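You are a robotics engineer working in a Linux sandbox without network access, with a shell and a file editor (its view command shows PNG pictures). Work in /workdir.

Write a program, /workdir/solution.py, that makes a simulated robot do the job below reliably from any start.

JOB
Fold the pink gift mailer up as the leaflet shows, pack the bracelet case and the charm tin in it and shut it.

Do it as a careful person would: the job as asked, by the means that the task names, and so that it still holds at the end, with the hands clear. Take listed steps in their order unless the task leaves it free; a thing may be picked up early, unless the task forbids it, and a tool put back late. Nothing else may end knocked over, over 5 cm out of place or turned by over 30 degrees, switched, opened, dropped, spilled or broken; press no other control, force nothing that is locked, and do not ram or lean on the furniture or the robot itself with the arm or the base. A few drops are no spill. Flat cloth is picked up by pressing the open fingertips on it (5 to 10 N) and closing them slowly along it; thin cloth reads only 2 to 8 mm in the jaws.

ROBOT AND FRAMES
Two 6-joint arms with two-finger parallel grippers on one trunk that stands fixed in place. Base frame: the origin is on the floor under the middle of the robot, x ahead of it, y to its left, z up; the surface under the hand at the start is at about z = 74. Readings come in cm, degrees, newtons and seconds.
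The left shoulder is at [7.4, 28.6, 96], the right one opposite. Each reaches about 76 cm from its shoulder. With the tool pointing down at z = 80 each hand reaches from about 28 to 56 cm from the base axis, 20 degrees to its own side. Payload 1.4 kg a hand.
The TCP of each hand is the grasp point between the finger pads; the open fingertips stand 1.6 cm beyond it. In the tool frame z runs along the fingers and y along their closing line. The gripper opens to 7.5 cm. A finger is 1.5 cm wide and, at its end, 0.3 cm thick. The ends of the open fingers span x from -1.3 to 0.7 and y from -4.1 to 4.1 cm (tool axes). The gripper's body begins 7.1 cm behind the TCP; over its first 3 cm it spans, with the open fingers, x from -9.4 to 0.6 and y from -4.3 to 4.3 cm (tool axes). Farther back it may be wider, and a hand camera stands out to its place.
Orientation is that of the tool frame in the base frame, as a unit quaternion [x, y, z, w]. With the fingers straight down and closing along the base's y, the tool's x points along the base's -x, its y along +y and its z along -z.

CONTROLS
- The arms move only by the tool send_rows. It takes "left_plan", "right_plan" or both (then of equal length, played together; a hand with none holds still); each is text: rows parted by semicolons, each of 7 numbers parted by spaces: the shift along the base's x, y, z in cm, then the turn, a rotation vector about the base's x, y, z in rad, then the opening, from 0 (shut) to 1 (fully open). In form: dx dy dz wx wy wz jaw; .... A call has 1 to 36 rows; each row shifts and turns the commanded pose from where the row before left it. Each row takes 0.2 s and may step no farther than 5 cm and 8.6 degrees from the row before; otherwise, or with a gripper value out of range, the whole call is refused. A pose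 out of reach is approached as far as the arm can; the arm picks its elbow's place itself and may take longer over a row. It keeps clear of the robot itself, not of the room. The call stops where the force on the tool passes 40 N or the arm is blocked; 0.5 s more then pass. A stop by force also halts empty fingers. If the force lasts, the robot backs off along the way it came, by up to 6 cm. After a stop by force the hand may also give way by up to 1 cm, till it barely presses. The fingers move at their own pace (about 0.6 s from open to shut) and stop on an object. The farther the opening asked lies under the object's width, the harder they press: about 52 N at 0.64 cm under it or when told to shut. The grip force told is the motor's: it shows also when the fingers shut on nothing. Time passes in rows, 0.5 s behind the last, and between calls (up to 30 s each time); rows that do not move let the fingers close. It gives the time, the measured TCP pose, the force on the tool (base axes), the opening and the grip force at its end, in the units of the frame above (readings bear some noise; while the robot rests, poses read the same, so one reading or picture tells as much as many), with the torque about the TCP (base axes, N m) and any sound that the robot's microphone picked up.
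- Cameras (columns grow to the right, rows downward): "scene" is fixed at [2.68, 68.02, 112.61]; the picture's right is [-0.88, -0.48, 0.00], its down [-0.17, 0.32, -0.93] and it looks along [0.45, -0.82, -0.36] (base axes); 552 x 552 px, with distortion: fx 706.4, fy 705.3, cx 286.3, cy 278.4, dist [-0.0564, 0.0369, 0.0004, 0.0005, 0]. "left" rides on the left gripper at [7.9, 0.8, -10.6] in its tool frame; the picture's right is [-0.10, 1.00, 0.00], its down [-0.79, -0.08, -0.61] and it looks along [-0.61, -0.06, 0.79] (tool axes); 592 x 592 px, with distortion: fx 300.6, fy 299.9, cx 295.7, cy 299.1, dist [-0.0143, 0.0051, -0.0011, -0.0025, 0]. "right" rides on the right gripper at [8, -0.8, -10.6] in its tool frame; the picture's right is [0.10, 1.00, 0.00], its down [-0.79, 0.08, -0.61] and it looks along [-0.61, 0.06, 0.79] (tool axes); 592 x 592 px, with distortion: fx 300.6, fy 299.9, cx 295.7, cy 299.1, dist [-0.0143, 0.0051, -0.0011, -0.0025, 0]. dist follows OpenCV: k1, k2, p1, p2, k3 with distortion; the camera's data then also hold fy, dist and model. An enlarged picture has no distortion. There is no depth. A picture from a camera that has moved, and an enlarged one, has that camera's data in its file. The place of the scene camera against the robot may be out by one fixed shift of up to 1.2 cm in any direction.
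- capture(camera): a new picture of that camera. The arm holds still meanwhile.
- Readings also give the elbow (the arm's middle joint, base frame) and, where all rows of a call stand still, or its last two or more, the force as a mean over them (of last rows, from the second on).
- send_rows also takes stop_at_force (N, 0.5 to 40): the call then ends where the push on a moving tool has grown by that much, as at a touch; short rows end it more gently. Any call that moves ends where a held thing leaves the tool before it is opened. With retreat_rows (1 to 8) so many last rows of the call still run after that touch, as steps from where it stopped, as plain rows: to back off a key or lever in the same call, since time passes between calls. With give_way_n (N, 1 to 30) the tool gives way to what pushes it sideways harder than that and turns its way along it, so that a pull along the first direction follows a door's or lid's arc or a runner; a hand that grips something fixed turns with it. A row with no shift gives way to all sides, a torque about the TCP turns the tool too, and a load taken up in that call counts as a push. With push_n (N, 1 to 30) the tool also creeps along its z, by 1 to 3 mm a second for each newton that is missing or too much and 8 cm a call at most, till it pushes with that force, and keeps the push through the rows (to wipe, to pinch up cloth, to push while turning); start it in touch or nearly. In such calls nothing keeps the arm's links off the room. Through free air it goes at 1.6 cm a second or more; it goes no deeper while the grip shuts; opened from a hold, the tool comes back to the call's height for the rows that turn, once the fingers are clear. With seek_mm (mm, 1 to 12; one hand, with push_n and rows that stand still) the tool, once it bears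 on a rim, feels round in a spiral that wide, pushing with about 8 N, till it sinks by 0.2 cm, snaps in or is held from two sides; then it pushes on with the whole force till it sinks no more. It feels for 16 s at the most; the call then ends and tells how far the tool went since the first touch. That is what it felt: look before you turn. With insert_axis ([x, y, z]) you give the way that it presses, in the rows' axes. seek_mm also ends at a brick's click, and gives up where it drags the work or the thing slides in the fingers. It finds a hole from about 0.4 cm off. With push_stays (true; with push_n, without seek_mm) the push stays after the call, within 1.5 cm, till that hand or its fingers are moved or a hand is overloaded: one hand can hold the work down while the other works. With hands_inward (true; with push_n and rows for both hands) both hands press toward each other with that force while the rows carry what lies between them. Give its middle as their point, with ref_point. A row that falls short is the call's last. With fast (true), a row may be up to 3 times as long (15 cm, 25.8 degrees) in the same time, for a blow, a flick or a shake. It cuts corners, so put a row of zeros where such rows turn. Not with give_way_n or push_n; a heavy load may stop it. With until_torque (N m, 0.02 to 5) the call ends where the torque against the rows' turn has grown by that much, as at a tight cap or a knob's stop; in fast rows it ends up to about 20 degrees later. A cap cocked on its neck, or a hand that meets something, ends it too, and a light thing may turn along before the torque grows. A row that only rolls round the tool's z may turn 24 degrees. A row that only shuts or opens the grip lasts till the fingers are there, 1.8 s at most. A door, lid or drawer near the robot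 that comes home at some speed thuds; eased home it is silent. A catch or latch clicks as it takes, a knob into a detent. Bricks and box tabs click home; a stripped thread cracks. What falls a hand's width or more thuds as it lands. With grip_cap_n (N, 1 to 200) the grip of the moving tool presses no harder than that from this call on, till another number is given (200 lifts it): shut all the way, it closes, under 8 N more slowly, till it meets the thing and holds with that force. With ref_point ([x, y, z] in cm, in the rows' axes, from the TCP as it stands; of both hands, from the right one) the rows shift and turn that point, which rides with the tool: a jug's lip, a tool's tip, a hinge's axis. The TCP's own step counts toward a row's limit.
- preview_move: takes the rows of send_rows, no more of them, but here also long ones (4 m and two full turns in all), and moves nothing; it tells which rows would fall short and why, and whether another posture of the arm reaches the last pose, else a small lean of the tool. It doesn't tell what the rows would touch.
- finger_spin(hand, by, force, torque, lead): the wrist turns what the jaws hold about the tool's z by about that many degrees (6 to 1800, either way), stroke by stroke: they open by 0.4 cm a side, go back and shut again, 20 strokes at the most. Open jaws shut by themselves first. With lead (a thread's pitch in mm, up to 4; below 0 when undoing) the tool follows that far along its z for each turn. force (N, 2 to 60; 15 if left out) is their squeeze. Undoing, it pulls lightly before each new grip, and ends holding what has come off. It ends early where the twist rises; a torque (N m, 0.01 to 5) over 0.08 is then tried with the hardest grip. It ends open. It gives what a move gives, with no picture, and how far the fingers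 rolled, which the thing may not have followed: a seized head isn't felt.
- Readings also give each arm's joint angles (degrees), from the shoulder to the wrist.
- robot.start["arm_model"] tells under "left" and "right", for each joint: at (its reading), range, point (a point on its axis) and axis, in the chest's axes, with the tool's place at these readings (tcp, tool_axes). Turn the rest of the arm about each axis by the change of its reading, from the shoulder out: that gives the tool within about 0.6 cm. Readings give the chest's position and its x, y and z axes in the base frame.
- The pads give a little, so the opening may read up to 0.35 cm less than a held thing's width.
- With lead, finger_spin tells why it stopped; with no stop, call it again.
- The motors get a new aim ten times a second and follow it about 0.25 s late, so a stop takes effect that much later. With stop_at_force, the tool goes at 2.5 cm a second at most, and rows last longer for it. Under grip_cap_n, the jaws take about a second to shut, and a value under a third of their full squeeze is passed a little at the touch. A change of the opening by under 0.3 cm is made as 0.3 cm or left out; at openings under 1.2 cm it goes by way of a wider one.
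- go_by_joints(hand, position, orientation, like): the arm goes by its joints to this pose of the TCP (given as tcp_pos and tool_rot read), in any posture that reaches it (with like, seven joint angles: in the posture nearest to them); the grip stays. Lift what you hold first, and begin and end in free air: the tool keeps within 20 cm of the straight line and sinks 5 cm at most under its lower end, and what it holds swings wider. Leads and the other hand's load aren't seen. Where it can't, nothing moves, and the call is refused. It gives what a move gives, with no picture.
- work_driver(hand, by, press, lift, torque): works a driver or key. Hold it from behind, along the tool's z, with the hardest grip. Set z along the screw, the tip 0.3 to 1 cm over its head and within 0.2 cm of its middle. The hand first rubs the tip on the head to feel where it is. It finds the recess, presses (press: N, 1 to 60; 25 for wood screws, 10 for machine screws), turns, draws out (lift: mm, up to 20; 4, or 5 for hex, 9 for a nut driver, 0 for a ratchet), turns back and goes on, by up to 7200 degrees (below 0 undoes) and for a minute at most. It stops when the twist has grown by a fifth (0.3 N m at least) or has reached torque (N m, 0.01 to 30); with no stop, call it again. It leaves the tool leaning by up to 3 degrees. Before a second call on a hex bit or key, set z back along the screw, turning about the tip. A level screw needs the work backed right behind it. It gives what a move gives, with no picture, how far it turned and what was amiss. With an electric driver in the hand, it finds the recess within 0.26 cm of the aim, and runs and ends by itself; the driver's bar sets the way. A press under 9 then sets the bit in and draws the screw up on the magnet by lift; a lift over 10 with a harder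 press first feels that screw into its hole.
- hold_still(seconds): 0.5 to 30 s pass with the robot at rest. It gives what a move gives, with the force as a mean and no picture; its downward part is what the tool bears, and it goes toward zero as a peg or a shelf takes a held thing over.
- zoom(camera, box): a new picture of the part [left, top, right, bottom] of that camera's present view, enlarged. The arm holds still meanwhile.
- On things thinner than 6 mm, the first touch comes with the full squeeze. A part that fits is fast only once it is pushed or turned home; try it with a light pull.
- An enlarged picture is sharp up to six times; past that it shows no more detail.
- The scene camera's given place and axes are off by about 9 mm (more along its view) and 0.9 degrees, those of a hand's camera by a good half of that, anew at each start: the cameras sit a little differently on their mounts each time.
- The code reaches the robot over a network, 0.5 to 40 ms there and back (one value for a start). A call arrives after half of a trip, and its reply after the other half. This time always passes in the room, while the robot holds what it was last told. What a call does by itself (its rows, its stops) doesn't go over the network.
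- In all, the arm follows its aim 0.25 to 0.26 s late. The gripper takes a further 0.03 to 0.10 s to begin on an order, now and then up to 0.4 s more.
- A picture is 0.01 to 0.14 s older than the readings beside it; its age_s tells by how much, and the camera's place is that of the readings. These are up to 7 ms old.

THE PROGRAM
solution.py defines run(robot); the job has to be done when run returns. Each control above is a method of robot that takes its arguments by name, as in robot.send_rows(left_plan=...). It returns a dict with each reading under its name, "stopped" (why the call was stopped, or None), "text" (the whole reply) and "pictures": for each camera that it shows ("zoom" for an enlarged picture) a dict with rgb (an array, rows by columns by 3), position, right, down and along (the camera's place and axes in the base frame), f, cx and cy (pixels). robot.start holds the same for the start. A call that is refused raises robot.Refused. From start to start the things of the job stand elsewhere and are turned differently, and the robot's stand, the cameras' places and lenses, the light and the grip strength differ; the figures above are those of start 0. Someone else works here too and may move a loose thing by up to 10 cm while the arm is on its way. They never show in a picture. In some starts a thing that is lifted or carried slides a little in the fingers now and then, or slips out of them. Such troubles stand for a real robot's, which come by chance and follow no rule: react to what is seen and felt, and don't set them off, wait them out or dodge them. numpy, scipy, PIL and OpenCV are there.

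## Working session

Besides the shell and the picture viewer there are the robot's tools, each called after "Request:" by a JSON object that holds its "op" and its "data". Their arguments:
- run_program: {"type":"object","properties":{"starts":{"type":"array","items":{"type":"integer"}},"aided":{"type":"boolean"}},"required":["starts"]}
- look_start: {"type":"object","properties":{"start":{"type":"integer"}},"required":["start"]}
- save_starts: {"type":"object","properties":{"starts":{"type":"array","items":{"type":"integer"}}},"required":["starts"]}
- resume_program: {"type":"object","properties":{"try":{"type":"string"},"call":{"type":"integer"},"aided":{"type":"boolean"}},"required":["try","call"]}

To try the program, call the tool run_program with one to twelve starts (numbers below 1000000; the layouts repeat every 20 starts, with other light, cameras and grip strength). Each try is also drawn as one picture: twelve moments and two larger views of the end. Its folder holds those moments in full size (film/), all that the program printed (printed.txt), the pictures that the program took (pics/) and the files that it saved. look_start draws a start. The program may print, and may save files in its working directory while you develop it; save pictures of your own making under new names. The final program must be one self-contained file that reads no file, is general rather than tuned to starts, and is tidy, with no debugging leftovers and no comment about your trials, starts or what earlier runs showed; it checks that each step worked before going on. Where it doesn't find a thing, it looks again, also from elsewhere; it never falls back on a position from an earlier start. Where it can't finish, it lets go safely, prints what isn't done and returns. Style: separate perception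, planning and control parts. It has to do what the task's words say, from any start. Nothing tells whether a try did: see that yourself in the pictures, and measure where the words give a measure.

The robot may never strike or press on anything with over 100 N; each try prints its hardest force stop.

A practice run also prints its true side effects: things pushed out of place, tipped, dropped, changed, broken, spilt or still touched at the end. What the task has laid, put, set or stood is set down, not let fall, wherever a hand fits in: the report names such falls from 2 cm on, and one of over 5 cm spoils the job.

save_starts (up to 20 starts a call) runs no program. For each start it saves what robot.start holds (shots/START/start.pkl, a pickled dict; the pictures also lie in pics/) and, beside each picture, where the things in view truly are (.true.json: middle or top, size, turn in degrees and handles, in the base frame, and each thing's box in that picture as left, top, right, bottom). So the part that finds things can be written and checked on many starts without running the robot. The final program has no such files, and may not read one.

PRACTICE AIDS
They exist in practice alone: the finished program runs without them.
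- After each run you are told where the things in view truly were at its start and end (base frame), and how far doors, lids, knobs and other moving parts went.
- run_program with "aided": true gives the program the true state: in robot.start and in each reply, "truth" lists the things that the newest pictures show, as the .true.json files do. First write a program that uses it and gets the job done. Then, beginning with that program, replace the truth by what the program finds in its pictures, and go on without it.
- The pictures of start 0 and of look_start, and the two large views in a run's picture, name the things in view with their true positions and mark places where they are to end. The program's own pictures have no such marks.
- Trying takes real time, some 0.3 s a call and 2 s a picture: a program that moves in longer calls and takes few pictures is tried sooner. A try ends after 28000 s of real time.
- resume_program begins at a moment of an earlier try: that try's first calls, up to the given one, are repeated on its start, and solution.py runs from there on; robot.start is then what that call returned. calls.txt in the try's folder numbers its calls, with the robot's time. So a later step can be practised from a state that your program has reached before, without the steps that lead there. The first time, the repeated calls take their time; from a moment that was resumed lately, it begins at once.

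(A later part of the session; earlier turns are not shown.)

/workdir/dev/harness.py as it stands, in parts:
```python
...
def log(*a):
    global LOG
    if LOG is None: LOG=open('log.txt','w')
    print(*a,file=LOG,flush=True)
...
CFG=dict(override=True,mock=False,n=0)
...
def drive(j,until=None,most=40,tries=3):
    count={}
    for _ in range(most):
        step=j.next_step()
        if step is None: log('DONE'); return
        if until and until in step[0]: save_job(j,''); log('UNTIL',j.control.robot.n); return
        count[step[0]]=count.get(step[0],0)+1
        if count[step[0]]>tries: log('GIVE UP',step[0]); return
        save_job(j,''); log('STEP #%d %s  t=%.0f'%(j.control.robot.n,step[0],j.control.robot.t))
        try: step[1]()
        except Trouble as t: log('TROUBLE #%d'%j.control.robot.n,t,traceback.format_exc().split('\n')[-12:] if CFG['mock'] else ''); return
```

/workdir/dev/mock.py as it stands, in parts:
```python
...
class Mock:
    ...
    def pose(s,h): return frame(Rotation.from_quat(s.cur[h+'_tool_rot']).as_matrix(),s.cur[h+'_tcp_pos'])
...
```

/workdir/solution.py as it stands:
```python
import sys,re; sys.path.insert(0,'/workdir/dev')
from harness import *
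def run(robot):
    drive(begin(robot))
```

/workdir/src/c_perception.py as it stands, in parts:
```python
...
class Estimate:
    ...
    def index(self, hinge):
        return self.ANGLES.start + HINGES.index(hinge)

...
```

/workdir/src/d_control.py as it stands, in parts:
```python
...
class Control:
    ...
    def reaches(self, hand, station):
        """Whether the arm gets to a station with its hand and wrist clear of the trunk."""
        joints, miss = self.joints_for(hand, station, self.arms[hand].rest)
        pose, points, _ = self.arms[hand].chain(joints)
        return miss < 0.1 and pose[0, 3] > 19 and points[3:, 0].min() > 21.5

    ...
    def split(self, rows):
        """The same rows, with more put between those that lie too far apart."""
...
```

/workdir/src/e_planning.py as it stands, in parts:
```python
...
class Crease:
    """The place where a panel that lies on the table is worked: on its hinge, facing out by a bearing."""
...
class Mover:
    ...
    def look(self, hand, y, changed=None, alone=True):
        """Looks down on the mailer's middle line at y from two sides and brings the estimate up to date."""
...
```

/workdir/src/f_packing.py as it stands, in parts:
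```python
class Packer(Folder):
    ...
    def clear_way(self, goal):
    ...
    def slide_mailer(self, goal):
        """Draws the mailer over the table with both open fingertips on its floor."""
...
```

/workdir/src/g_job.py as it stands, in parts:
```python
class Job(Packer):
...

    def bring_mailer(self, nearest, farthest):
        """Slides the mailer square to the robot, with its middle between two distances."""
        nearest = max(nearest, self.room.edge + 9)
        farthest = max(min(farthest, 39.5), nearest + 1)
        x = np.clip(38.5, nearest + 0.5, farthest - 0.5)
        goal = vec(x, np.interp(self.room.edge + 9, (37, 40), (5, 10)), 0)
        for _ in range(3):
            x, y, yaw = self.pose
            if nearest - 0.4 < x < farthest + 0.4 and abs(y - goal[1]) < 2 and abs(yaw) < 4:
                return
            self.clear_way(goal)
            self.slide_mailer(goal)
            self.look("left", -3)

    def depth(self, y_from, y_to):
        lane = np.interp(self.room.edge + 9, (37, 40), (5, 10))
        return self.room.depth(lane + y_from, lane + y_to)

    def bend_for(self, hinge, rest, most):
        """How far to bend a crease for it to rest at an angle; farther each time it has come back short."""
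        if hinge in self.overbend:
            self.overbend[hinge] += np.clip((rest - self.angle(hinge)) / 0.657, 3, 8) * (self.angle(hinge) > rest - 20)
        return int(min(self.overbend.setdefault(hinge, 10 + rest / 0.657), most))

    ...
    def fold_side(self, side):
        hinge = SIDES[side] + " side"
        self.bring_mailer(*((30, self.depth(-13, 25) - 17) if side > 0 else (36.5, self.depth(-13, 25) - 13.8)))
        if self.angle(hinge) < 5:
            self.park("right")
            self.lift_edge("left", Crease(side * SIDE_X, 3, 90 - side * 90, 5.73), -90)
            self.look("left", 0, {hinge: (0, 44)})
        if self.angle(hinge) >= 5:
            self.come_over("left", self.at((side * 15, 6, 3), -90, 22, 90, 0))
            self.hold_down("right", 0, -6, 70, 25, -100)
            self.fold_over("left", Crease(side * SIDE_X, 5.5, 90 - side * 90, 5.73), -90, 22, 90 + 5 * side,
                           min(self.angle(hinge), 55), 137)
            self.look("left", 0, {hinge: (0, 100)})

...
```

```bash
cd /workdir; python3 - <<'E'
g=open('src/g_job.py').read()
a=g.index('    def bring_mailer'); b=g.index('    def bend_for')
g=g[:a]+'''    def bring_mailer(self, hand, places, needs):
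        """Slides the mailer square to the robot, to where a hand reaches some places and the stands leave room.

        Each need is a stretch along the mailer's y and how far beyond its middle it must be free there.
        """
        def fault(pose, margin):
            x, y, yaw = pose
            room = max([self.room.edge + 8.5 - x] + [x + free - self.room.depth(y + a, y + b) for a, b, free in needs])
            reached = all(self.control.reaches(hand, self.at(*place, mailer=pose + (shift, 0, 0)))
                          for place in places for shift in {-margin, margin})
            return max(room + margin, 0) + 10 * (not reached) + (abs(yaw) > 4 or not 3.5 < y < 14)

        if fault(self.pose, 0.2) == 0:
            return
        goal = min((vec(x, y, 0) for x in np.arange(30, 44, 0.5) for y in (6, 8, 10, 12)),
                   key=lambda pose: 10 * fault(pose, 1.0) + abs(pose[0] - 38.5) + 0.5 * pose[1])
        for _ in range(3):
            if fault(self.pose, 0.2) <= fault(goal, 0.6):
                break
            self.clear_way(goal)
            self.slide_mailer(goal)
            self.look("left", -3)

    def bring_side(self, side):
        places = [((side * 11.3, 4, 0), -90, 5, 90 - side * 90, JAW, (0, 0, -22)), ((side * 15.9, 5.5, 0.6), -90, 22, 90 + 5 * side)]
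        self.bring_mailer("left", places, [(-13, 25, 17 if side > 0 else 13.8), (-28, -13, 13.6)])

    def bring_wing(self, side):
        places = [((side * 10.4, -22, 0), 90, 5, 90 - side * 90, JAW, (0, 0, -22)), ((side * 15, -23.5, 0.6), 90, 32, -90)]
        self.bring_mailer("right", places, [(-30, -15, 15.3 if side > 0 else 11), (-13, 13, 12)])

'''+g[b:]
import re
g=re.sub(r"self.bring_mailer\(30, min\(self.depth.*","self.bring_side(1)",g)
g=re.sub(r"self.bring_mailer\(\*\(\(30, self.depth.*","self.bring_side(side)",g)
g=re.sub(r"self.bring_mailer\(\*\(\(30, min.*","self.bring_wing(side)",g)
g=g.replace("Crease(side * SIDE_X, 3, 90","Crease(side * SIDE_X, 4, 90")
open('src/g_job.py','w').write(g)
h=open('dev/harness.py').read()
h=h.replace("traceback.format_exc().split('\\n')[-12:] if CFG['mock'] else ''","' > '.join('%s:%d'%(f.name,f.lineno) for f in traceback.extract_tb(t.__traceback__))")
h=h.replace("log('STEP #%d %s  t=%.0f'%(j.control.robot.n,step[0],j.control.robot.t))","log('STEP #%d %s  t=%.0f'%(j.control.robot.n,step[0],j.control.robot.t),j.pose.round(1))")
open('dev/harness.py','w').write(h)
E
time python3 dev/mock.py 14 2>&1 | tail -30 | cut -c1-200; cut -c1-300 /tmp/mock/log.txt
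```

```text
CLOSE call 60 ['left'] hands 3.9 body 21.6 table 9.0 run:4 > fold_over:244
CLOSE call 61 ['left'] hands 4.0 body 22.1 table 9.1 run:4 > fold_over:245
CLOSE call 83 ['left'] hands 30.1 body 1.8 table 14.7 run:4 > come_over:98
CLOSE call 88 ['left'] hands 9.7 body 1.6 table 14.6 run:4 > fold_over:240 > come_over:98
CLOSE call 89 ['left'] hands 9.5 body 1.6 table 7.7 run:4 > fold_over:241
CLOSE call 90 ['left'] hands 7.7 body 1.8 table 6.3 run:4 > fold_over:242
CLOSE call 91 ['left'] hands 3.8 body 6.3 table 9.0 run:4 > fold_over:244
CLOSE call 142 ['right'] hands 3.9 body 18.5 table 4.3 run:4 > sweep_ear:274
CLOSE call 160 ['right'] hands 4.0 body 3.6 table 4.2 run:4 > sweep_ear:274
CLOSE call 192 ['right'] hands 3.9 body 8.4 table 7.1 run:4 > roll_front:319
CLOSE call 203 ['right'] hands 3.9 body 8.1 table 3.4 run:4 > roll_front:328
mock ok
STEP #0 lay out the blank  t=0 [40.  0.  0.]
STEP #64 lift the inner wall  t=73 [38.2  3.9 -3. ]
STEP #81 fold the far side  t=94 [38.2  3.9 -3. ]
STEP #122 fold the near side  t=150 [38.2  3.9 -3. ]
STEP #164 fold the far front ear  t=209 [38.2  3.9 -3. ]
STEP #187 fold the near front ear  t=243 [38.2  3.9 -3. ]
STEP #209 fold the far back ear  t=280 [38.2  3.9 -3. ]
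STEP #232 fold the near back ear  t=314 [38.2  3.9 -3. ]
STEP #254 roll the front wall  t=351 [38.2  3.9 -3. ]
STEP #299 fold the far wing  t=427 [38.2  3.9 -3. ]
STEP #341 fold the near wing  t=487 [38.2  3.9 -3. ]
STEP #398 fold the flap  t=570 [39.5  6.   0. ]
STEP #439 pack the bracelet case  t=626 [39.5  6.   0. ]
STEP #451 pack the bracelet case  t=640 [39.5  6.   0. ]
STEP #462 pack the bracelet case  t=651 [39.5  6.   0. ]
GIVE UP pack the bracelet case
real	0m6.319s
user	0m6.426s
sys	0m0.116s
```

```bash
cd /workdir; ls; wc -l src/*.py dev/*.py; cat solution.py
```

```text
dev
pics
runs
shots
solution.py
src
start0
    22 src/a_head.py
   185 src/b_geometry.py
   541 src/c_perception.py
   238 src/d_control.py
   428 src/e_planning.py
   208 src/f_packing.py
   158 src/g_job.py
    31 dev/armerr.py
    17 dev/cam0.py
    24 dev/clear.py
    14 dev/fitbody.py
    37 dev/fitclear.py
    13 dev/fitclear2.py
    25 dev/fitclear3.py
    65 dev/flat0.py
    20 dev/geo.py
   192 dev/harness.py
    23 dev/layouts.py
    94 dev/lib0.py
    17 dev/meas.py
    54 dev/mock.py
    12 dev/mont.py
    19 dev/ortho.py
    42 dev/probe_shut.py
    21 dev/reach.py
     9 dev/stiff.py
    26 dev/tips0.py
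  2535 total
import sys,re; sys.path.insert(0,'/workdir/dev')
from harness import *
def run(robot):
    drive(begin(robot))
```

```bash
cd /workdir; cat src/a_head.py src/b_geometry.py
```

```text
"""Fold a roll-end gift mailer with two arms, pack two things in it and shut it.

Parts: geometry (mailer and arm models), perception (one estimate of the arms'
errors and the mailer's state, fed by pictures), control (moves in true
coordinates) and planning (the folding steps).  Units: cm and degrees.
"""
import re
from functools import cached_property

import cv2
import numpy as np
from scipy.ndimage import map_coordinates
from scipy.spatial.transform import Rotation

HANDS = ("left", "right")
TABLE = 74.0
EX, EY, EZ = np.eye(3)


class Trouble(Exception):
    """A step cannot be carried out or did not work."""


# =============================================================================
# Geometry
# =============================================================================

def vec(*values):
    return np.array(values, float)


def unit(v):
    return v / (np.linalg.norm(v, axis=-1, keepdims=True) + 1e-12)


def turn(axis, degrees):
    """Rotation matrix about a unit axis."""
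    return cv2.Rodrigues(np.asarray(axis, float) * np.radians(degrees))[0]


def turn_vector(rotation):
    """Rotation vector of a matrix, in radians."""
    return Rotation.from_matrix(rotation).as_rotvec()


def sin(degrees):
    return np.sin(np.radians(degrees))


def cos(degrees):
    return np.cos(np.radians(degrees))


def wrap(degrees, period=360.0):
    return (degrees + period / 2) % period - period / 2


def frame(rotation=None, position=(0, 0, 0)):
    out = np.eye(4)
    if rotation is not None:
        out[:3, :3] = rotation
    out[:3, 3] = position
    return out


def small_frame(shift, degrees, about=np.zeros(3)):
    """A shift and a turn (rotation vector in degrees) about a point."""
    rotation = turn(degrees, 1.0)
    return frame(rotation, about + shift - rotation @ about)


def invert(pose):
    return frame(pose[:3, :3].T, -pose[:3, :3].T @ pose[:3, 3])


def carry(pose, points):
    return np.asarray(points, float) @ pose[:3, :3].T + pose[:3, 3]


def square_up(matrix):
    u, _, vt = np.linalg.svd(matrix)
    return u @ vt


# ---- The mailer --------------------------------------------------------------
# Mailer axes: origin in the middle of the floor panel's thickness, x toward the
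# far side wall, y toward the front wall, z up.  Outlines are those of the flat blank.

CARD = 0.3
SIDE_X, END_Y, WALL, EAR_Y = 8.65, 7.65, 5.72, 7.33
ROLL_Y, INNER_Y, INNER_END = 13.35, 14.02, 19.49
LID_Y, FLAP_Y, FLAP_END, WING_X = -13.37, -27.67, -32.45, 8.2


def both_halves(half):
    return half + [(-x, y) for x, y in reversed(half)]


class Panel:
    def __init__(self, parent, pivot, axis, outline, holes=()):
        self.parent = parent
        self.pivot = vec(*pivot, 0)
        self.axis = np.asarray(axis, float)
        points = np.array(outline, np.float32)
        self.outline = points if cv2.contourArea(points, True) > 0 else points[::-1].copy()
        self.holes = [np.array(h, np.float32) for h in holes]


def make_panels():
    slot = [(3.05, 6.73), (3.05, 7.16), (6.65, 7.16), (6.65, 6.73)]
    panels = {
        "floor": Panel(None, (0, 0), EX, both_halves([(SIDE_X, -END_Y), (SIDE_X, END_Y)]),
                       [slot, [(-x, y) for x, y in reversed(slot)]]),
        "front": Panel("floor", (0, END_Y), EX, both_halves([(8.75, END_Y), (8.75, ROLL_Y)])),
        "roll": Panel("front", (0, ROLL_Y), EX, both_halves([(8.45, ROLL_Y), (8.45, INNER_Y)])),
        "inner": Panel("roll", (0, INNER_Y), EX, both_halves(
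            [(8.45, INNER_Y), (8.2, INNER_END), (6.55, INNER_END), (6.45, 19.79),
             (3.15, 19.79), (3.05, INNER_END)])),
        "back": Panel("floor", (0, -END_Y), -EX, both_halves([(SIDE_X, LID_Y), (SIDE_X, -END_Y)])),
        "lid": Panel("back", (0, LID_Y), -EX, both_halves([(WING_X, FLAP_Y), (WING_X, LID_Y)])),
        "flap": Panel("lid", (0, FLAP_Y), -EX, both_halves([(6.57, FLAP_END), (7.68, FLAP_Y)])),
    }
    ear = [(8.97, EAR_Y), (14.2, EAR_Y), (14.2, 11.3), (13.1, 13.25), (8.97, 13.25)]
    wing = [(WING_X, -26.93), (13.1, -24.97), (13.1, -19.25), (12.2, -17.45), (11.2, -15.95),
            (10.2, -14.8), (9.2, -14.12), (WING_X, -13.9)]
    for name, s in (("far", 1), ("near", -1)):
        side = [(SIDE_X, -EAR_Y), (14.38, -EAR_Y), (14.38, EAR_Y), (SIDE_X, EAR_Y)]
        panels[name + " side"] = Panel("floor", (s * SIDE_X, 0), -s * EY, [(s * x, y) for x, y in side])
        for end, e in (("front", 1), ("back", -1)):
            panels[f"{name} {end} ear"] = Panel(name + " side", (0, e * EAR_Y), e * EX,
                                                [(s * x, e * y) for x, y in ear])
        panels[name + " wing"] = Panel("lid", (s * WING_X, 0), -s * EY, [(s * x, y) for x, y in wing])
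    return panels


PANELS = make_panels()
HINGES = [name for name in PANELS if name != "floor"]
SIDES = {1: "far", -1: "near"}


def hinge_chain(name):
    """The hinges between the floor and a panel."""
    return [] if name == "floor" else hinge_chain(PANELS[name].parent) + [name]


def panel_frames(floor, angles):
    """For each panel, the pose that takes flat-blank points to their folded place."""
    frames = {"floor": floor}
    for name in HINGES:
        panel = PANELS[name]
        frames[name] = frames[panel.parent] @ small_frame(0.0, panel.axis * angles[name], panel.pivot)
    return frames


# ---- The arms ----------------------------------------------------------------

JOINTS = [0, 1, 3, 4, 5, 6]
FINGERS_DOWN = np.diag([-1.0, 1.0, -1.0])
TIP = vec(0.15, 0, 1.6)


class Arm:
    """Kinematics of one arm as its motors read it."""

    def __init__(self, model, chest):
        self.rest = np.array(model["at"], float)[JOINTS]
        self.limits = np.array(model["range"], float)[JOINTS]
        self.points = np.array(model["point"], float)[JOINTS] + chest
        self.axes = unit(np.array(model["axis"], float)[JOINTS])
        self.tool = frame(square_up(np.array(model["tool_axes"]).T), np.array(model["tcp"]) + chest)

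    def chain(self, joints):
        """The tool's pose, and a point on and the direction of each joint's axis."""
        pose, points, axes = np.eye(4), [], []
        for point, axis, change in zip(self.points, self.axes, joints - self.rest):
            points.append(carry(pose, point))
            axes.append(pose[:3, :3] @ axis)
            pose = pose @ small_frame(0.0, axis * change, point)
        return pose @ self.tool, np.array(points), np.array(axes)

    def solve(self, goal, seed, margin=1.5):
        """Joint angles for a tool pose, and by how much they miss it."""
        joints = np.array(seed, float)
        for _ in range(40):
            pose, points, axes = self.chain(joints)
            miss = np.r_[goal[:3, 3] - pose[:3, 3], 15 * turn_vector(goal[:3, :3] @ pose[:3, :3].T)]
            if np.linalg.norm(miss) < 0.01:
                break
            jacobian = np.vstack([np.cross(axes, pose[:3, 3] - points).T, 15 * axes.T])
            step = np.degrees(jacobian.T @ np.linalg.solve(jacobian @ jacobian.T + 0.5 * np.eye(6), miss))
            step *= min(1.0, 25 / np.abs(step).max())
            moved = np.clip(joints + step, self.limits[:, 0] + margin, self.limits[:, 1] - margin)
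            if np.abs(moved - joints).max() < 0.002:
                break
            joints = moved
        return joints, np.linalg.norm(miss)

    def gravity(self, joints):
        """Rough torque of the links' weight on each joint, N m."""
        pose, points, axes = self.chain(joints)
        centres = [(points[1] + points[2]) / 2, (points[2] + points[3]) / 2, points[4],
                   0.7 * points[5] + 0.3 * pose[:3, 3]]
        torque = np.zeros(6)
        for centre, mass, last in zip(centres, (1.5, 1.0, 0.7, 0.9), (2, 3, 4, 6)):
            torque[:last] += (np.cross(centre - points[:last], -0.0981 * mass * EZ) * axes[:last]).sum(1)
        return torque
```

```bash
cd /workdir; cat src/c_perception.py
```

```text
# =============================================================================
# Perception
# =============================================================================

class Picture:
    """A hand camera's picture with its lens and the arm's readings."""

    def __init__(self, data, hand, joints, tool, opening):
        self.rgb = data["rgb"]
        self.hand, self.joints, self.tool, self.opening = hand, joints, tool, opening
        self.focal = vec(data["f"], data.get("fy", data["f"]))
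        self.centre = vec(data["cx"], data["cy"])
        self.dist = np.array(data.get("dist", np.zeros(5)), float)
        self.pose = frame(square_up(np.array([data["right"], data["down"], data["along"]]).T),
                          data["position"])
        self.size = vec(self.rgb.shape[1], self.rgb.shape[0])

    def project(self, pose, points):
        local = carry(invert(pose), points)
        flat = local[..., :2] / np.maximum(local[..., 2:], 0.5)
        x, y = np.clip(flat[..., 0], -2, 2), np.clip(flat[..., 1], -2, 2)
        k1, k2, p1, p2, k3 = self.dist
        r = x * x + y * y
        gain = 1 + r * (k1 + r * (k2 + r * k3))
        bent = np.stack([x * gain + 2 * p1 * x * y + p2 * (r + 2 * x * x),
                         y * gain + p1 * (r + 2 * y * y) + 2 * p2 * x * y], -1)
        return np.where(local[..., 2:] > 0.5, bent * self.focal + self.centre, -1e4)

    def on_plane(self, pose, pixels, height):
        """Where the rays through pixels meet a level plane."""
        lens = np.array([[self.focal[0], 0, self.centre[0]], [0, self.focal[1], self.centre[1]], [0, 0, 1]])
        flat = cv2.undistortPoints(np.array(pixels, float).reshape(-1, 1, 2), lens, self.dist)[:, 0]
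        rays = np.c_[flat, np.ones(len(flat))] @ pose[:3, :3].T
        return pose[:3, 3] + rays * ((height - pose[2, 3]) / np.minimum(rays[:, 2:], -1e-3))

    def inside(self, pixels, border=0):
        return ((pixels >= border) & (pixels <= self.size - 1 - border)).all(-1)

    @cached_property
    def contrast(self):
        return Contrast(self)

    def gripper_mask(self):
        """True where the hand's own fingers and body may hide the view."""
        mask, mount = np.zeros(self.rgb.shape[:2], np.uint8), invert(self.tool) @ self.pose
        for s in (1, -1):
            hull = self.project(mount, FINGER_HULL * (1, s, 1) + (0, s * self.opening / 2, 0))
            cv2.fillConvexPoly(mask, cv2.convexHull(hull.astype(np.int32)), 1)
        mask[int(0.7 * len(mask)):] = 1
        return cv2.dilate(mask, np.ones((15, 15))) > 0

    def top_view(self, pose, image, grid, fill=0.0):
        """An image of this picture's size, read off at a grid of places."""
        pixels = self.project(pose, grid).astype(np.float32)
        return cv2.remap(image.astype(np.float32), pixels[..., 0], pixels[..., 1], cv2.INTER_LINEAR,
                         borderValue=(fill,) * 4)


def sample(image, pixels):
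    return map_coordinates(image, [pixels[..., 1], pixels[..., 0]], order=1, mode="nearest")


def level_grid(centre, half, cell, height):
    """Places on a level square; rows go along x and columns along y."""
    steps = cell * np.arange(-round(half / cell), round(half / cell) + 1)
    x, y = np.meshgrid(centre[0] + steps, centre[1] + steps, indexing="ij")
    return np.dstack([x, y, np.full(x.shape, height)])


def channels(rgb, blur=1.0):
    return cv2.split(cv2.GaussianBlur(rgb.astype(np.float32), (0, 0), blur))


def card_or_wood(rgb):
    """1 where a picture shows pink, -1 where it shows wood colours, 0 elsewhere."""
    r, g, b = channels(rgb)
    pink = (r - g > 0.08 * r + 8) & (b - g > -0.03 * r)
    wood = (r - b > 0.15 * r + 8) & (g - b > 0.07 * r + 2)
    return pink.astype(np.float32) - wood


FINGER_HULL = np.array([(0.75, -0.1, 1.7), (-0.5, -0.1, 1.7), (0.75, 0.4, 1.7), (-0.5, 0.4, 1.7),
                        (0.8, 3.4, -7.1), (0.8, -0.1, -7.1), (-9.4, 3.4, -7.1), (-9.4, -0.1, -7.1)])
FINGER_MARK = vec(0.6, 0.1, 1.37)


def find_fingertip(picture, near):
    """The pixel of the dark fingertip that reaches up to about this pixel."""
    scale = picture.focal[0] / 300
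    corner = np.maximum(near - scale * vec(36, 32), 0).astype(int)
    end = (near + scale * vec(36, 48)).astype(int)
    grey = picture.rgb[corner[1]:end[1], corner[0]:end[0]].max(2).astype(np.float32)
    grey = cv2.GaussianBlur(grey, (0, 0), 0.4 * scale)
    dark, light = np.percentile(grey[-int(10 * scale):], 15), np.percentile(grey[:int(14 * scale)], 30)
    count, labels, stats, _ = cv2.connectedComponentsWithStats((grey < (dark + light) / 2).astype(np.uint8))
    rooted = [i for i in range(1, count) if stats[i, 1] + stats[i, 3] == len(grey) and stats[i, 1] > 0]
    if not rooted or light - dark < 35:
        return None
    rows, columns = np.nonzero(labels == max(rooted, key=lambda i: stats[i, 4]))
    top = rows < rows.min() + 5 * scale
    if np.ptp(columns[top]) > 14 * scale:
        return None
    return corner + vec(columns[top].mean(), rows[top].mean())


# ---- How the mailer looks ------------------------------------------------------

NAMES = list(PANELS)
MAP_CELL, MAP_CORNER = 0.05, vec(-19, -37)


def draw_panel_map():
    """The flat blank as a raster of panel numbers, -1 beside it."""
    raster = np.zeros((1240, 760), np.uint8)
    for number, panel in enumerate(PANELS.values()):
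        rings = [np.round((ring - MAP_CORNER) / MAP_CELL).astype(np.int32) for ring in [panel.outline] + panel.holes]
        cv2.fillPoly(raster, rings, number + 1)
    return raster.astype(int) - 1


PANEL_MAP = draw_panel_map()


def panel_at(points):
    cells = np.clip(np.round((points[..., :2] - MAP_CORNER) / MAP_CELL), 0, vec(*PANEL_MAP.shape[::-1]) - 1).astype(int)
    return PANEL_MAP[cells[..., 1], cells[..., 0]]


def surface_points(frames, spacing):
    """Points all over the panels."""
    spots = level_grid((0, -6), 30, spacing, 0.0).reshape(-1, 3)
    number = panel_at(spots)
    return np.vstack([carry(frames[name], spots[number == k]) for k, name in enumerate(NAMES)])


def edge_samples(spacing=0.4):
    """Points along each panel's outline: panel, neighbouring panel, place and outward normal."""
    found = []
    for number, panel in enumerate(PANELS.values()):
        for ring in [panel.outline] + panel.holes:
            for a, b in zip(ring, np.roll(ring, -1, 0)):
                along = unit(vec(*(b - a), 0))
                for s in np.arange(0.3, np.linalg.norm(b - a) - 0.25, spacing):
                    found.append((number, vec(*a, 0) + along * s, np.cross(along, EZ)))
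    numbers, points, normals = map(np.array, zip(*found))
    return numbers, panel_at(points + 0.08 * normals), points, normals


EDGE_PANEL, EDGE_NEIGHBOUR, EDGE_POINT, EDGE_NORMAL = edge_samples()
RIDES_ON = {hinge: np.array([hinge in hinge_chain(name) for name in NAMES]) for hinge in HINGES}


def first_hit(frames, eye, points):
    """How far beyond each point the ray from the eye first meets card (below zero: before it)."""
    rays, nearest = unit(points - eye), np.full(len(points), np.inf)
    for number, name in enumerate(NAMES):
        start, local = carry(invert(frames[name]), eye), rays @ frames[name][:3, :3]
        for face in (CARD / 2, -CARD / 2):
            way = (face - start[2]) / np.where(np.abs(local[:, 2]) < 1e-6, 1e-6, local[:, 2])
            met = (way > 0) & (panel_at(start + way[:, None] * local) == number)
            nearest[met] = np.minimum(nearest, way)[met]
    return nearest - np.linalg.norm(points - eye, axis=1)


class Outline:
    """The edges of the mailer that a camera sees: against the table (open) or against more card."""

    def __init__(self, picture, camera, frames, wanted=None):
        chosen = np.ones(len(EDGE_PANEL), bool) if wanted is None else wanted[EDGE_PANEL]
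        poses = np.array([frames[name] for name in NAMES])
        panel, neighbour = EDGE_PANEL[chosen], EDGE_NEIGHBOUR[chosen]
        rotation, eye = poses[panel, :3, :3], camera[:3, 3]
        points = np.einsum("nij,nj->ni", rotation, EDGE_POINT[chosen]) + poses[panel, :3, 3]
        out, face = np.einsum("nij,nj->ni", rotation, EDGE_NORMAL[chosen]), rotation[:, :, 2]
        across = unit(np.cross(np.cross(face, out), points - eye))
        across *= np.sign((across * out).sum(1))[:, None]
        points = points + CARD / 2 * face * np.sign((across * face).sum(1))[:, None]
        behind = first_hit(frames, eye, points + 0.25 * across)
        folded = (face * poses[neighbour, :3, 2]).sum(1) < 0.8
        pixels = picture.project(camera, points)
        keep = (((neighbour < 0) | folded) & (behind > np.where(neighbour < 0, -0.1, 0.8))
                & (first_hit(frames, eye, points - 0.05 * across) > -0.7)
                & (points[:, 2] > TABLE - 0.1) & picture.inside(pixels, 4))
        along = unit(picture.project(camera, points + 0.05 * np.cross(face, out)) - pixels)
        normals = along[:, ::-1] * (1, -1)
        normals *= np.sign(((picture.project(camera, points + 0.05 * across) - pixels) * normals).sum(1))[:, None]
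        self.panel, self.points, self.open = panel[keep], points[keep], np.isinf(behind[keep])
        self.pixels, self.normals = pixels[keep], normals[keep]


class Contrast:
    """Measures how strongly a picture changes across edges."""

    def __init__(self, picture):
        r, g, b = channels(picture.rgb, 0.7)
        self.pink, self.shade = r + b - 2 * g, 100 * np.log(r + 2 * g + b + 60)
        self.colour = card_or_wood(picture.rgb)
        foreign = cv2.morphologyEx((self.colour == 0).astype(np.uint8), cv2.MORPH_OPEN, np.ones((6, 6)))
        self.hidden = (picture.gripper_mask() | (cv2.dilate(foreign, np.ones((7, 7))) > 0)).astype(np.float32)

    def across(self, outline, reach):
        """For each edge point: offsets along its normal, and the contrast at each."""
        steps = np.arange(-reach - 0.5, reach + 0.6, 0.5)
        places = outline.pixels[:, None] + steps[None, :, None] * outline.normals[:, None]
        pink, shade = sample(self.pink, places), sample(self.shade, places)
        contrast = np.where(outline.open[:, None], pink[:, :-2] - pink[:, 2:], 2.5 * np.abs(shade[:, :-2] - shade[:, 2:]))
        return steps[1:-1], contrast * (sample(self.hidden, places[:, 1:-1]) < 0.5)

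    def nearest(self, outline, reach):
        """For each edge point: the offset of the strongest edge within reach, and whether there is one."""
        steps, contrast = self.across(outline, reach)
        best = np.clip(contrast.argmax(1), 1, len(steps) - 2)
        a, b, c = (contrast[np.arange(len(best)), best + k] for k in (-1, 0, 1))
        offset = steps[best] + 0.5 * np.clip(0.5 * (a - c) / (a - 2 * b + c - 1e-6), -1, 1)
        return offset, (b > 12) & (b >= np.maximum(a, c)) & (np.minimum(a, c) > 0)


def search_mailer(views, angles, centre, reach, yaws, cell=0.5):
    """The place and yaw at which the mailer best covers the pink in (picture, camera) views."""
    spots = level_grid((0, -6), 30, 1.5, 0.0).reshape(-1, 3)
    card = surface_points(panel_frames(np.eye(4), angles), 1.5)
    distance = np.linalg.norm(spots[:, None, :2] - card[None, :, :2], axis=2).min(1)
    points = np.vstack([card, spots[(distance > 1.4) & (distance < 4)]])
    signs = np.where(np.arange(len(points)) < len(card), 1, -1)
    levels, size, margin = np.round(points[:, 2] / 1.5) * 1.5, 2 * round(reach / cell) + 1, 42
    colours = [card_or_wood(picture.rgb) * ~picture.gripper_mask() for picture, _ in views]
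    maps = {level: sum(picture.top_view(camera, colour, level_grid(centre, reach + margin, cell, TABLE + level))
                       for (picture, camera), colour in zip(views, colours)) for level in set(levels)}
    best = (-np.inf,)
    for yaw in yaws:
        cells = np.round((points @ turn(EZ, yaw).T + margin) / cell).astype(int)
        score = sum(sign * maps[level][i:i + size, k:k + size] for sign, level, (i, k, _) in zip(signs, levels, cells))
        i, k = np.unravel_index(score.argmax(), score.shape)
        best = max(best, (score[i, k], centre[0] + cell * (i - size // 2), centre[1] + cell * (k - size // 2), yaw))
    return best[1:]


# ---- The table and the loose things ----------------------------------------------

class Room:
    """How far the table is free: from its near edge to the stands behind."""

    CELL = 0.25

    def __init__(self, views, mailer):
        grid = level_grid((42, 0), 44, self.CELL, TABLE)
        self.x, self.y = grid[:, 0, 0], grid[0, :, 1]
        seen, table, steps = [], [], []
        for picture, camera in views:
            r, g, b = channels(picture.rgb)
            green = cv2.dilate((g > r + 12).astype(np.uint8), np.ones((21, 21))) > 0
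            clear = picture.top_view(camera, ~(picture.gripper_mask() | green), grid) > 0.99
            colours = np.log(picture.top_view(camera, picture.rgb, grid) + 20)
            step = np.linalg.norm(np.roll(colours, 1, 0) - np.roll(colours, -2, 0), axis=2)
            plain = picture.top_view(camera, card_or_wood(picture.rgb), grid)
            seen.append(clear)
            table.append(clear & (np.abs(plain) > 0.5))
            steps.append(np.minimum(step, 0.4) * clear)
        count = np.sum(seen, 0)
        blocked = (count > 0) & ~np.any(table, 0) & (self.x > mailer[0])[:, None]
        blocked = cv2.morphologyEx(blocked.astype(np.uint8), cv2.MORPH_OPEN, np.ones((3, 5)))
        self.stands = np.where(blocked.any(0), self.x[blocked.argmax(0)], self.x[-1])
        lines = np.sum(steps, 0) / np.maximum(count, 1)
        self.edge = self.find_edge(lines, count > 0, mailer)

    def find_edge(self, lines, seen, mailer):
        """The farthest long straight line between the robot and the mailer's middle."""
        rows, columns = np.arange(len(self.x))[:, None], np.arange(len(self.y))
        strength = np.zeros(len(self.x))
        for slope in np.arange(-0.15, 0.151, 0.005):
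            along = np.clip(rows + np.round(slope * self.y / self.CELL).astype(int), 0, len(self.x) - 1)
            strength = np.maximum(strength, (lines[along, columns] ** 0.5).sum(1) / np.maximum(seen[along, columns].sum(1), 150))
        strength[(self.x > mailer[0] - 8) | (self.x < 10)] = 0
        return self.x[strength > 0.85 * strength.max()].max()

    def stand_points(self):
        """Points that fill the room which the stands may take up."""
        return np.array([(x + 0.12 * z + back, y, TABLE + z) for x, y in zip(self.stands[::6], self.y[::6])
                         for z in range(0, 28, 3) for back in range(0, 18, 3)])

    def depth(self, y_from, y_to):
        """The nearest x that a stand reaches within a stretch of y."""
        return self.stands[(self.y >= y_from) & (self.y <= y_to)].min()


class Thing:
    """A flat thing that is known by its outline and by the colour of its upper part."""

    def __init__(self, name, hand, outline, coloured, tint, levels):
        self.name, self.hand, self.outline, self.tint, self.levels = name, hand, np.array(outline), tint, levels
        self.coloured, self.height = coloured, coloured[1]
        self.radius, self.width = np.linalg.norm(self.outline, axis=1).max(), np.ptp(self.outline[:, 1])

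    def corners(self, place, yaw):
        return self.outline @ turn(EZ, yaw)[:2, :2].T + place

    def shadow(self, place, yaw, eye):
        """The coloured part's outline as seen from an eye, on the plane through its middle."""
        middle, flat = TABLE + np.mean(self.coloured), self.corners(place, yaw)
        rings = [eye[:2] + (flat - eye[:2]) * (eye[2] - middle) / (eye[2] - TABLE - z) for z in self.coloured]
        return cv2.convexHull(np.vstack(rings).astype(np.float32))

    def find(self, picture, camera):
        """The best sighting in a picture: how well it fits (0 to 1), its place and its yaw."""
        tint, plain = self.tint(*channels(picture.rgb, 0.8)), card_or_wood(picture.rgb) != 0
        hidden, best = picture.gripper_mask(), (0.0, None, 0.0)
        for level in self.levels:
            mask = cv2.morphologyEx((tint > level).astype(np.uint8), cv2.MORPH_CLOSE, np.ones((3, 3)))
            mask = cv2.morphologyEx(mask, cv2.MORPH_OPEN, np.ones((5, 5)))
            for contour in cv2.findContours(mask, cv2.RETR_EXTERNAL, cv2.CHAIN_APPROX_NONE)[0]:
                if len(contour) < 50:
                    continue
                blob = picture.on_plane(camera, contour, TABLE + np.mean(self.coloured))[:, :2].astype(np.float32)
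                hull = cv2.convexHull(blob)
                place, (length, width), yaw = cv2.minAreaRect(hull)
                if not 1.4 * self.radius < max(length, width) < 3 * self.radius or np.linalg.norm(place) > 90:
                    continue
                yaw = wrap(yaw + 90 * (width > length), 180)
                shadow = self.shadow(place, yaw, camera[:3, 3])
                shared = cv2.intersectConvexConvex(hull, shadow)[0] * cv2.contourArea(blob) / cv2.contourArea(hull)
                around = 1.45 * contour[:, 0] - 0.45 * contour[:, 0].mean(0)
                on_table = sample((plain | hidden).astype(np.float32), around).mean()
                fit = shared / (cv2.contourArea(hull) + cv2.contourArea(shadow) - shared) * min(on_table / 0.7, 1)
                if fit > best[0]:
                    best = (fit, vec(*place), yaw)
        return best


CASE = Thing("bracelet case", "right", [(4.2, 2.7), (-4.2, 2.7), (-4.2, -2.7), (4.2, -2.7)], (0.4, 1.8),
             lambda r, g, b: (r - g) / (r + 10) * (b - g > -0.06 * r), np.arange(0.2, 0.75, 0.06))
TIN = Thing("charm tin", "left", [(2.5 * cos(a), 2.5 * sin(a)) for a in range(0, 360, 15)], (0.9, 1.7),
            lambda r, g, b: (g - r) / (g + 10), (0.0, 0.06, 0.15, 0.3))
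THINGS = (CASE, TIN)


# ---- The belief ----------------------------------------------------------------

WIDE_TO_FINE = (40, 40, 30, 20, 12, 8, 5, 4, 3, 3)      # how far edges are sought, pixels


class Estimate:
    """Gaussian belief over the arms' errors, the mailer's pose and its hinge angles."""

    ARM_SPREAD = np.r_[[0.5, 0.7, 1.0, 2.5, 2.5, 2.5],      # joint offsets
                       [0.0, 0.04, 0.06, 0.35, 0.35, 0.3],   # sag per N m
                       [0.9, 0.9, 0.5, 0.6, 0.6, 0.5],       # place of the shoulder
                       [0.45, 0.45, 0.45, 0.4, 0.4, 0.4]]    # place of the camera
    ARM_MEAN = np.r_[np.zeros(6), [0.0, 0.04, 0.03, 0.6, 0.8, 0.3], np.zeros(12)]
    ARM = {"left": slice(0, 24), "right": slice(24, 48)}
    POSE, ANGLES, JITTER = slice(48, 51), slice(51, 65), slice(65, 71)

    def __init__(self, arms):
        self.arms = arms
        self.mean = np.r_[self.ARM_MEAN, self.ARM_MEAN, [40, 0, 0], np.zeros(14 + 6)]
        spread = np.r_[self.ARM_SPREAD, self.ARM_SPREAD, [5, 5, 10], np.full(14, 0.1), np.ones(6)]
        self.cov = np.diag(spread ** 2 + 1e-8)

    # ---- what the belief says

    @property
    def floor(self):
        x, y, yaw = self.mean[self.POSE]
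        return frame(turn(EZ, yaw), (x, y, TABLE + CARD / 2))

    @property
    def angles(self):
        return dict(zip(HINGES, self.mean[self.ANGLES]))

    def frames(self):
        return panel_frames(self.floor, self.angles)

    def index(self, hinge):
        return self.ANGLES.start + HINGES.index(hinge)

    def spread(self, hinge):
        return np.sqrt(self.cov[self.index(hinge), self.index(hinge)])

    def sag(self, hand):
        """How far each link bends beyond its motor, degrees per N m."""
        return np.maximum(self.mean[self.ARM[hand]][6:12], 0)

    def arm_errors(self, hand, joints, errors=None):
        """The joints' offsets and the shoulder's displacement at these joint angles."""
        errors = self.mean[self.ARM[hand]] if errors is None else errors
        arm = self.arms[hand]
        return (errors[:6] + errors[6:12] * arm.gravity(joints),
                small_frame(errors[12:15], errors[15:18], arm.points[0]))

    def correction(self, hand, joints, errors=None):
        """Takes a pose that rides on the hand from where it is read to where it is."""
        offsets, shoulder = self.arm_errors(hand, joints, errors)
        arm = self.arms[hand]
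        return shoulder @ arm.chain(joints + offsets)[0] @ invert(arm.chain(joints)[0])

    def camera(self, picture, state=None):
        state = self.mean if state is None else state
        errors, jitter = state[self.ARM[picture.hand]], state[self.JITTER]
        return (self.correction(picture.hand, picture.joints, errors) @ picture.tool
                @ small_frame(jitter[:3], jitter[3:], vec(-4.3, 0, -12))
                @ self.mounted(picture, errors))

    @staticmethod
    def mounted(picture, errors):
        """The camera's pose in its tool's frame."""
        return invert(picture.tool) @ picture.pose @ small_frame(errors[18:21], errors[21:24])

    # ---- changing it

    def reset(self, index, value, spread):
        self.mean[index] = value
        self.cov[index, :] = self.cov[:, index] = 0
        self.cov[index, index] = spread ** 2

    def expect(self, hinge, angle, spread):
        self.reset(self.index(hinge), angle, spread)

    def loosen(self, shift, yaw):
        """The mailer may have slid by about this much."""
        self.cov[self.POSE, self.POSE] += np.diag(vec(shift, shift, yaw) ** 2)

    def slacken(self, hinge, spread):
        self.cov[self.index(hinge), self.index(hinge)] += spread ** 2

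    def place(self, pose, shift, yaw):
        """The mailer lies about here."""
        for index, value, spread in zip(np.r_[self.POSE], pose, (shift, shift, yaw)):
            self.reset(index, value, spread)

    def see_fingertips(self, picture):
        """Ties the camera's mount to the fingertips that it shows."""
        part = self.ARM[picture.hand]
        marks = np.array([FINGER_MARK * (1, s, 1) + (0, s * picture.opening / 2, 0) for s in (1, -1)])
        found = [find_fingertip(picture, p) for p in picture.project(self.mounted(picture, self.mean[part]), marks)]
        if any(f is None for f in found):
            return False

        def pixels(state):
            return picture.project(self.mounted(picture, state[part]), marks).ravel()

        state = self.mean.copy()
        for _ in range(4):
            slope = np.array([(pixels(state + 1e-3 * e) - pixels(state)) / 1e-3 for e in np.eye(len(state))]).T
            miss = np.ravel(found) - pixels(state) + slope @ (state - self.mean)
            variance = slope @ self.cov @ slope.T + np.eye(4) * (0.4 * picture.focal[0] / 300) ** 2
            gain = self.cov @ slope.T @ np.linalg.inv(variance)
            state = self.mean + gain @ miss
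        if miss @ np.linalg.solve(variance, miss) > 25:
            return False
        self.mean, self.cov = state, self.cov - gain @ slope @ self.cov
        return True

    def camera_slopes(self, picture):
        """How the camera shifts and turns (base axes, cm and rad) with each number of the state."""
        base = self.camera(picture)
        slopes = np.zeros((6, len(self.mean)))
        for i in np.r_[self.ARM[picture.hand], self.JITTER]:
            state = self.mean.copy()
            state[i] += 1e-3
            moved = self.camera(picture, state)
            slopes[:, i] = np.r_[moved[:3, 3] - base[:3, 3], turn_vector(moved[:3, :3] @ base[:3, :3].T)] / 1e-3
        return slopes

    def edge_slopes(self, picture, camera, camera_slopes, frames, outline):
        """How far each edge point moves along its picture normal with each number of the state."""
        points = outline.points
        pull = np.stack([((picture.project(camera, points + 1e-3 * e) - outline.pixels) * outline.normals).sum(1) / 1e-3
                         for e in np.eye(3)], 1)
        slopes = -np.c_[pull, np.cross(points - camera[:3, 3], pull)] @ camera_slopes
        slopes[:, self.POSE] = np.c_[pull[:, :2], np.radians(np.cross(points - frames["floor"][:3, 3], pull)[:, 2])]
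        for hinge in HINGES:
            pivot, axis = carry(frames[hinge], PANELS[hinge].pivot), frames[hinge][:3, :3] @ PANELS[hinge].axis
            slopes[:, self.index(hinge)] = RIDES_ON[hinge][outline.panel] * np.radians(np.cross(points - pivot, pull) @ axis)
        return slopes

    def fit_edges(self, picture, reaches, wanted=None):
        """Draws the belief onto the edges in a picture; returns how many fit, and how many should."""
        for i, spread in zip(np.r_[self.JITTER], [0.04] * 3 + [0.15] * 3):
            self.reset(i, 0.0, spread)
        prior, information = self.mean.copy(), np.linalg.inv(self.cov)
        camera_slopes = self.camera_slopes(picture)
        for reach in reaches:
            camera, frames = self.camera(picture), self.frames()
            outline = Outline(picture, camera, frames, wanted)
            offset, good = picture.contrast.nearest(outline, reach)
            good &= outline.open | (reach <= 4)
            slopes = self.edge_slopes(picture, camera, camera_slopes, frames, outline)
            start, scale = self.mean.copy(), np.where(outline.open, max(reach / 4, 0.7), 1.2)
            for _ in range(4):
                miss = offset - slopes @ (self.mean - start)
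                weight = 0.2 * good / (scale ** 2 + miss ** 2)
                self.cov = np.linalg.inv(information + slopes.T @ (slopes * weight[:, None]))
                self.mean = self.mean + self.cov @ (slopes.T @ (weight * miss) - information @ (self.mean - prior))
        clear = outline.open & (sample(picture.contrast.hidden, outline.pixels) < 0.5)
        return vec((clear & good & (np.abs(miss) < 1.5)).sum(), clear.sum())

    def views(self, pictures):
        state = self.mean.copy()
        state[self.JITTER] = 0
        return [(picture, self.camera(picture, state)) for picture in pictures]

    def fit_pose(self, pictures, wanted=None):
        """Finds the mailer by the wanted panels' edges, near where it was or else farther off."""
        mean, cov = self.mean.copy(), self.cov.copy()
        for afresh in (False, True) if cov[self.POSE, self.POSE].max() < 90 else (True,):
            if afresh:
                x, y, yaw = mean[self.POSE]
                self.place(search_mailer(self.views(pictures), self.angles, (x, y), 24, yaw + np.arange(-45, 46, 3)), 3, 4)
            fitting, visible = sum(self.fit_edges(picture, WIDE_TO_FINE, wanted) for picture in pictures)
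            if fitting > max(0.7 * visible, 30):
                return True
            self.mean, self.cov = mean.copy(), cov.copy()
        return False

    def sweep(self, views, hinge, low, high, wanted):
        """The angle of a hinge at which the wanted panels' edges show best."""
        def score(angle):
            frames, total = panel_frames(self.floor, {**self.angles, hinge: angle}), 0.0
            for picture, camera in views:
                outline = Outline(picture, camera, frames, wanted)
                clear = sample(picture.contrast.hidden, outline.pixels) < 0.5
                total += (clear * (np.minimum(picture.contrast.across(outline, 1)[1].max(1), 40) - 12)).sum()
            return total

        return max(np.arange(low, high + 1, 2.0), key=score)

    def track(self, pictures, changed):
        """Finds the mailer and its changed hinges, each within a range; says whether the pictures bear that out."""
        def riding(hinges):
            return np.any([np.zeros(len(NAMES), bool)] + [RIDES_ON[hinge] for hinge in hinges], 0)

        unknown = [hinge for hinge in HINGES if hinge in changed]
        if not self.fit_pose(pictures, ~riding(unknown)):
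            return False
        views = self.views(pictures)
        for k, hinge in enumerate(unknown):
            wanted = riding([hinge]) & ~riding(unknown[k + 1:])
            self.expect(hinge, self.sweep(views, hinge, *changed[hinge], wanted), 3)
        for picture in pictures if unknown else ():
            self.fit_edges(picture, (4, 3, 3), riding(unknown))
        return True
```

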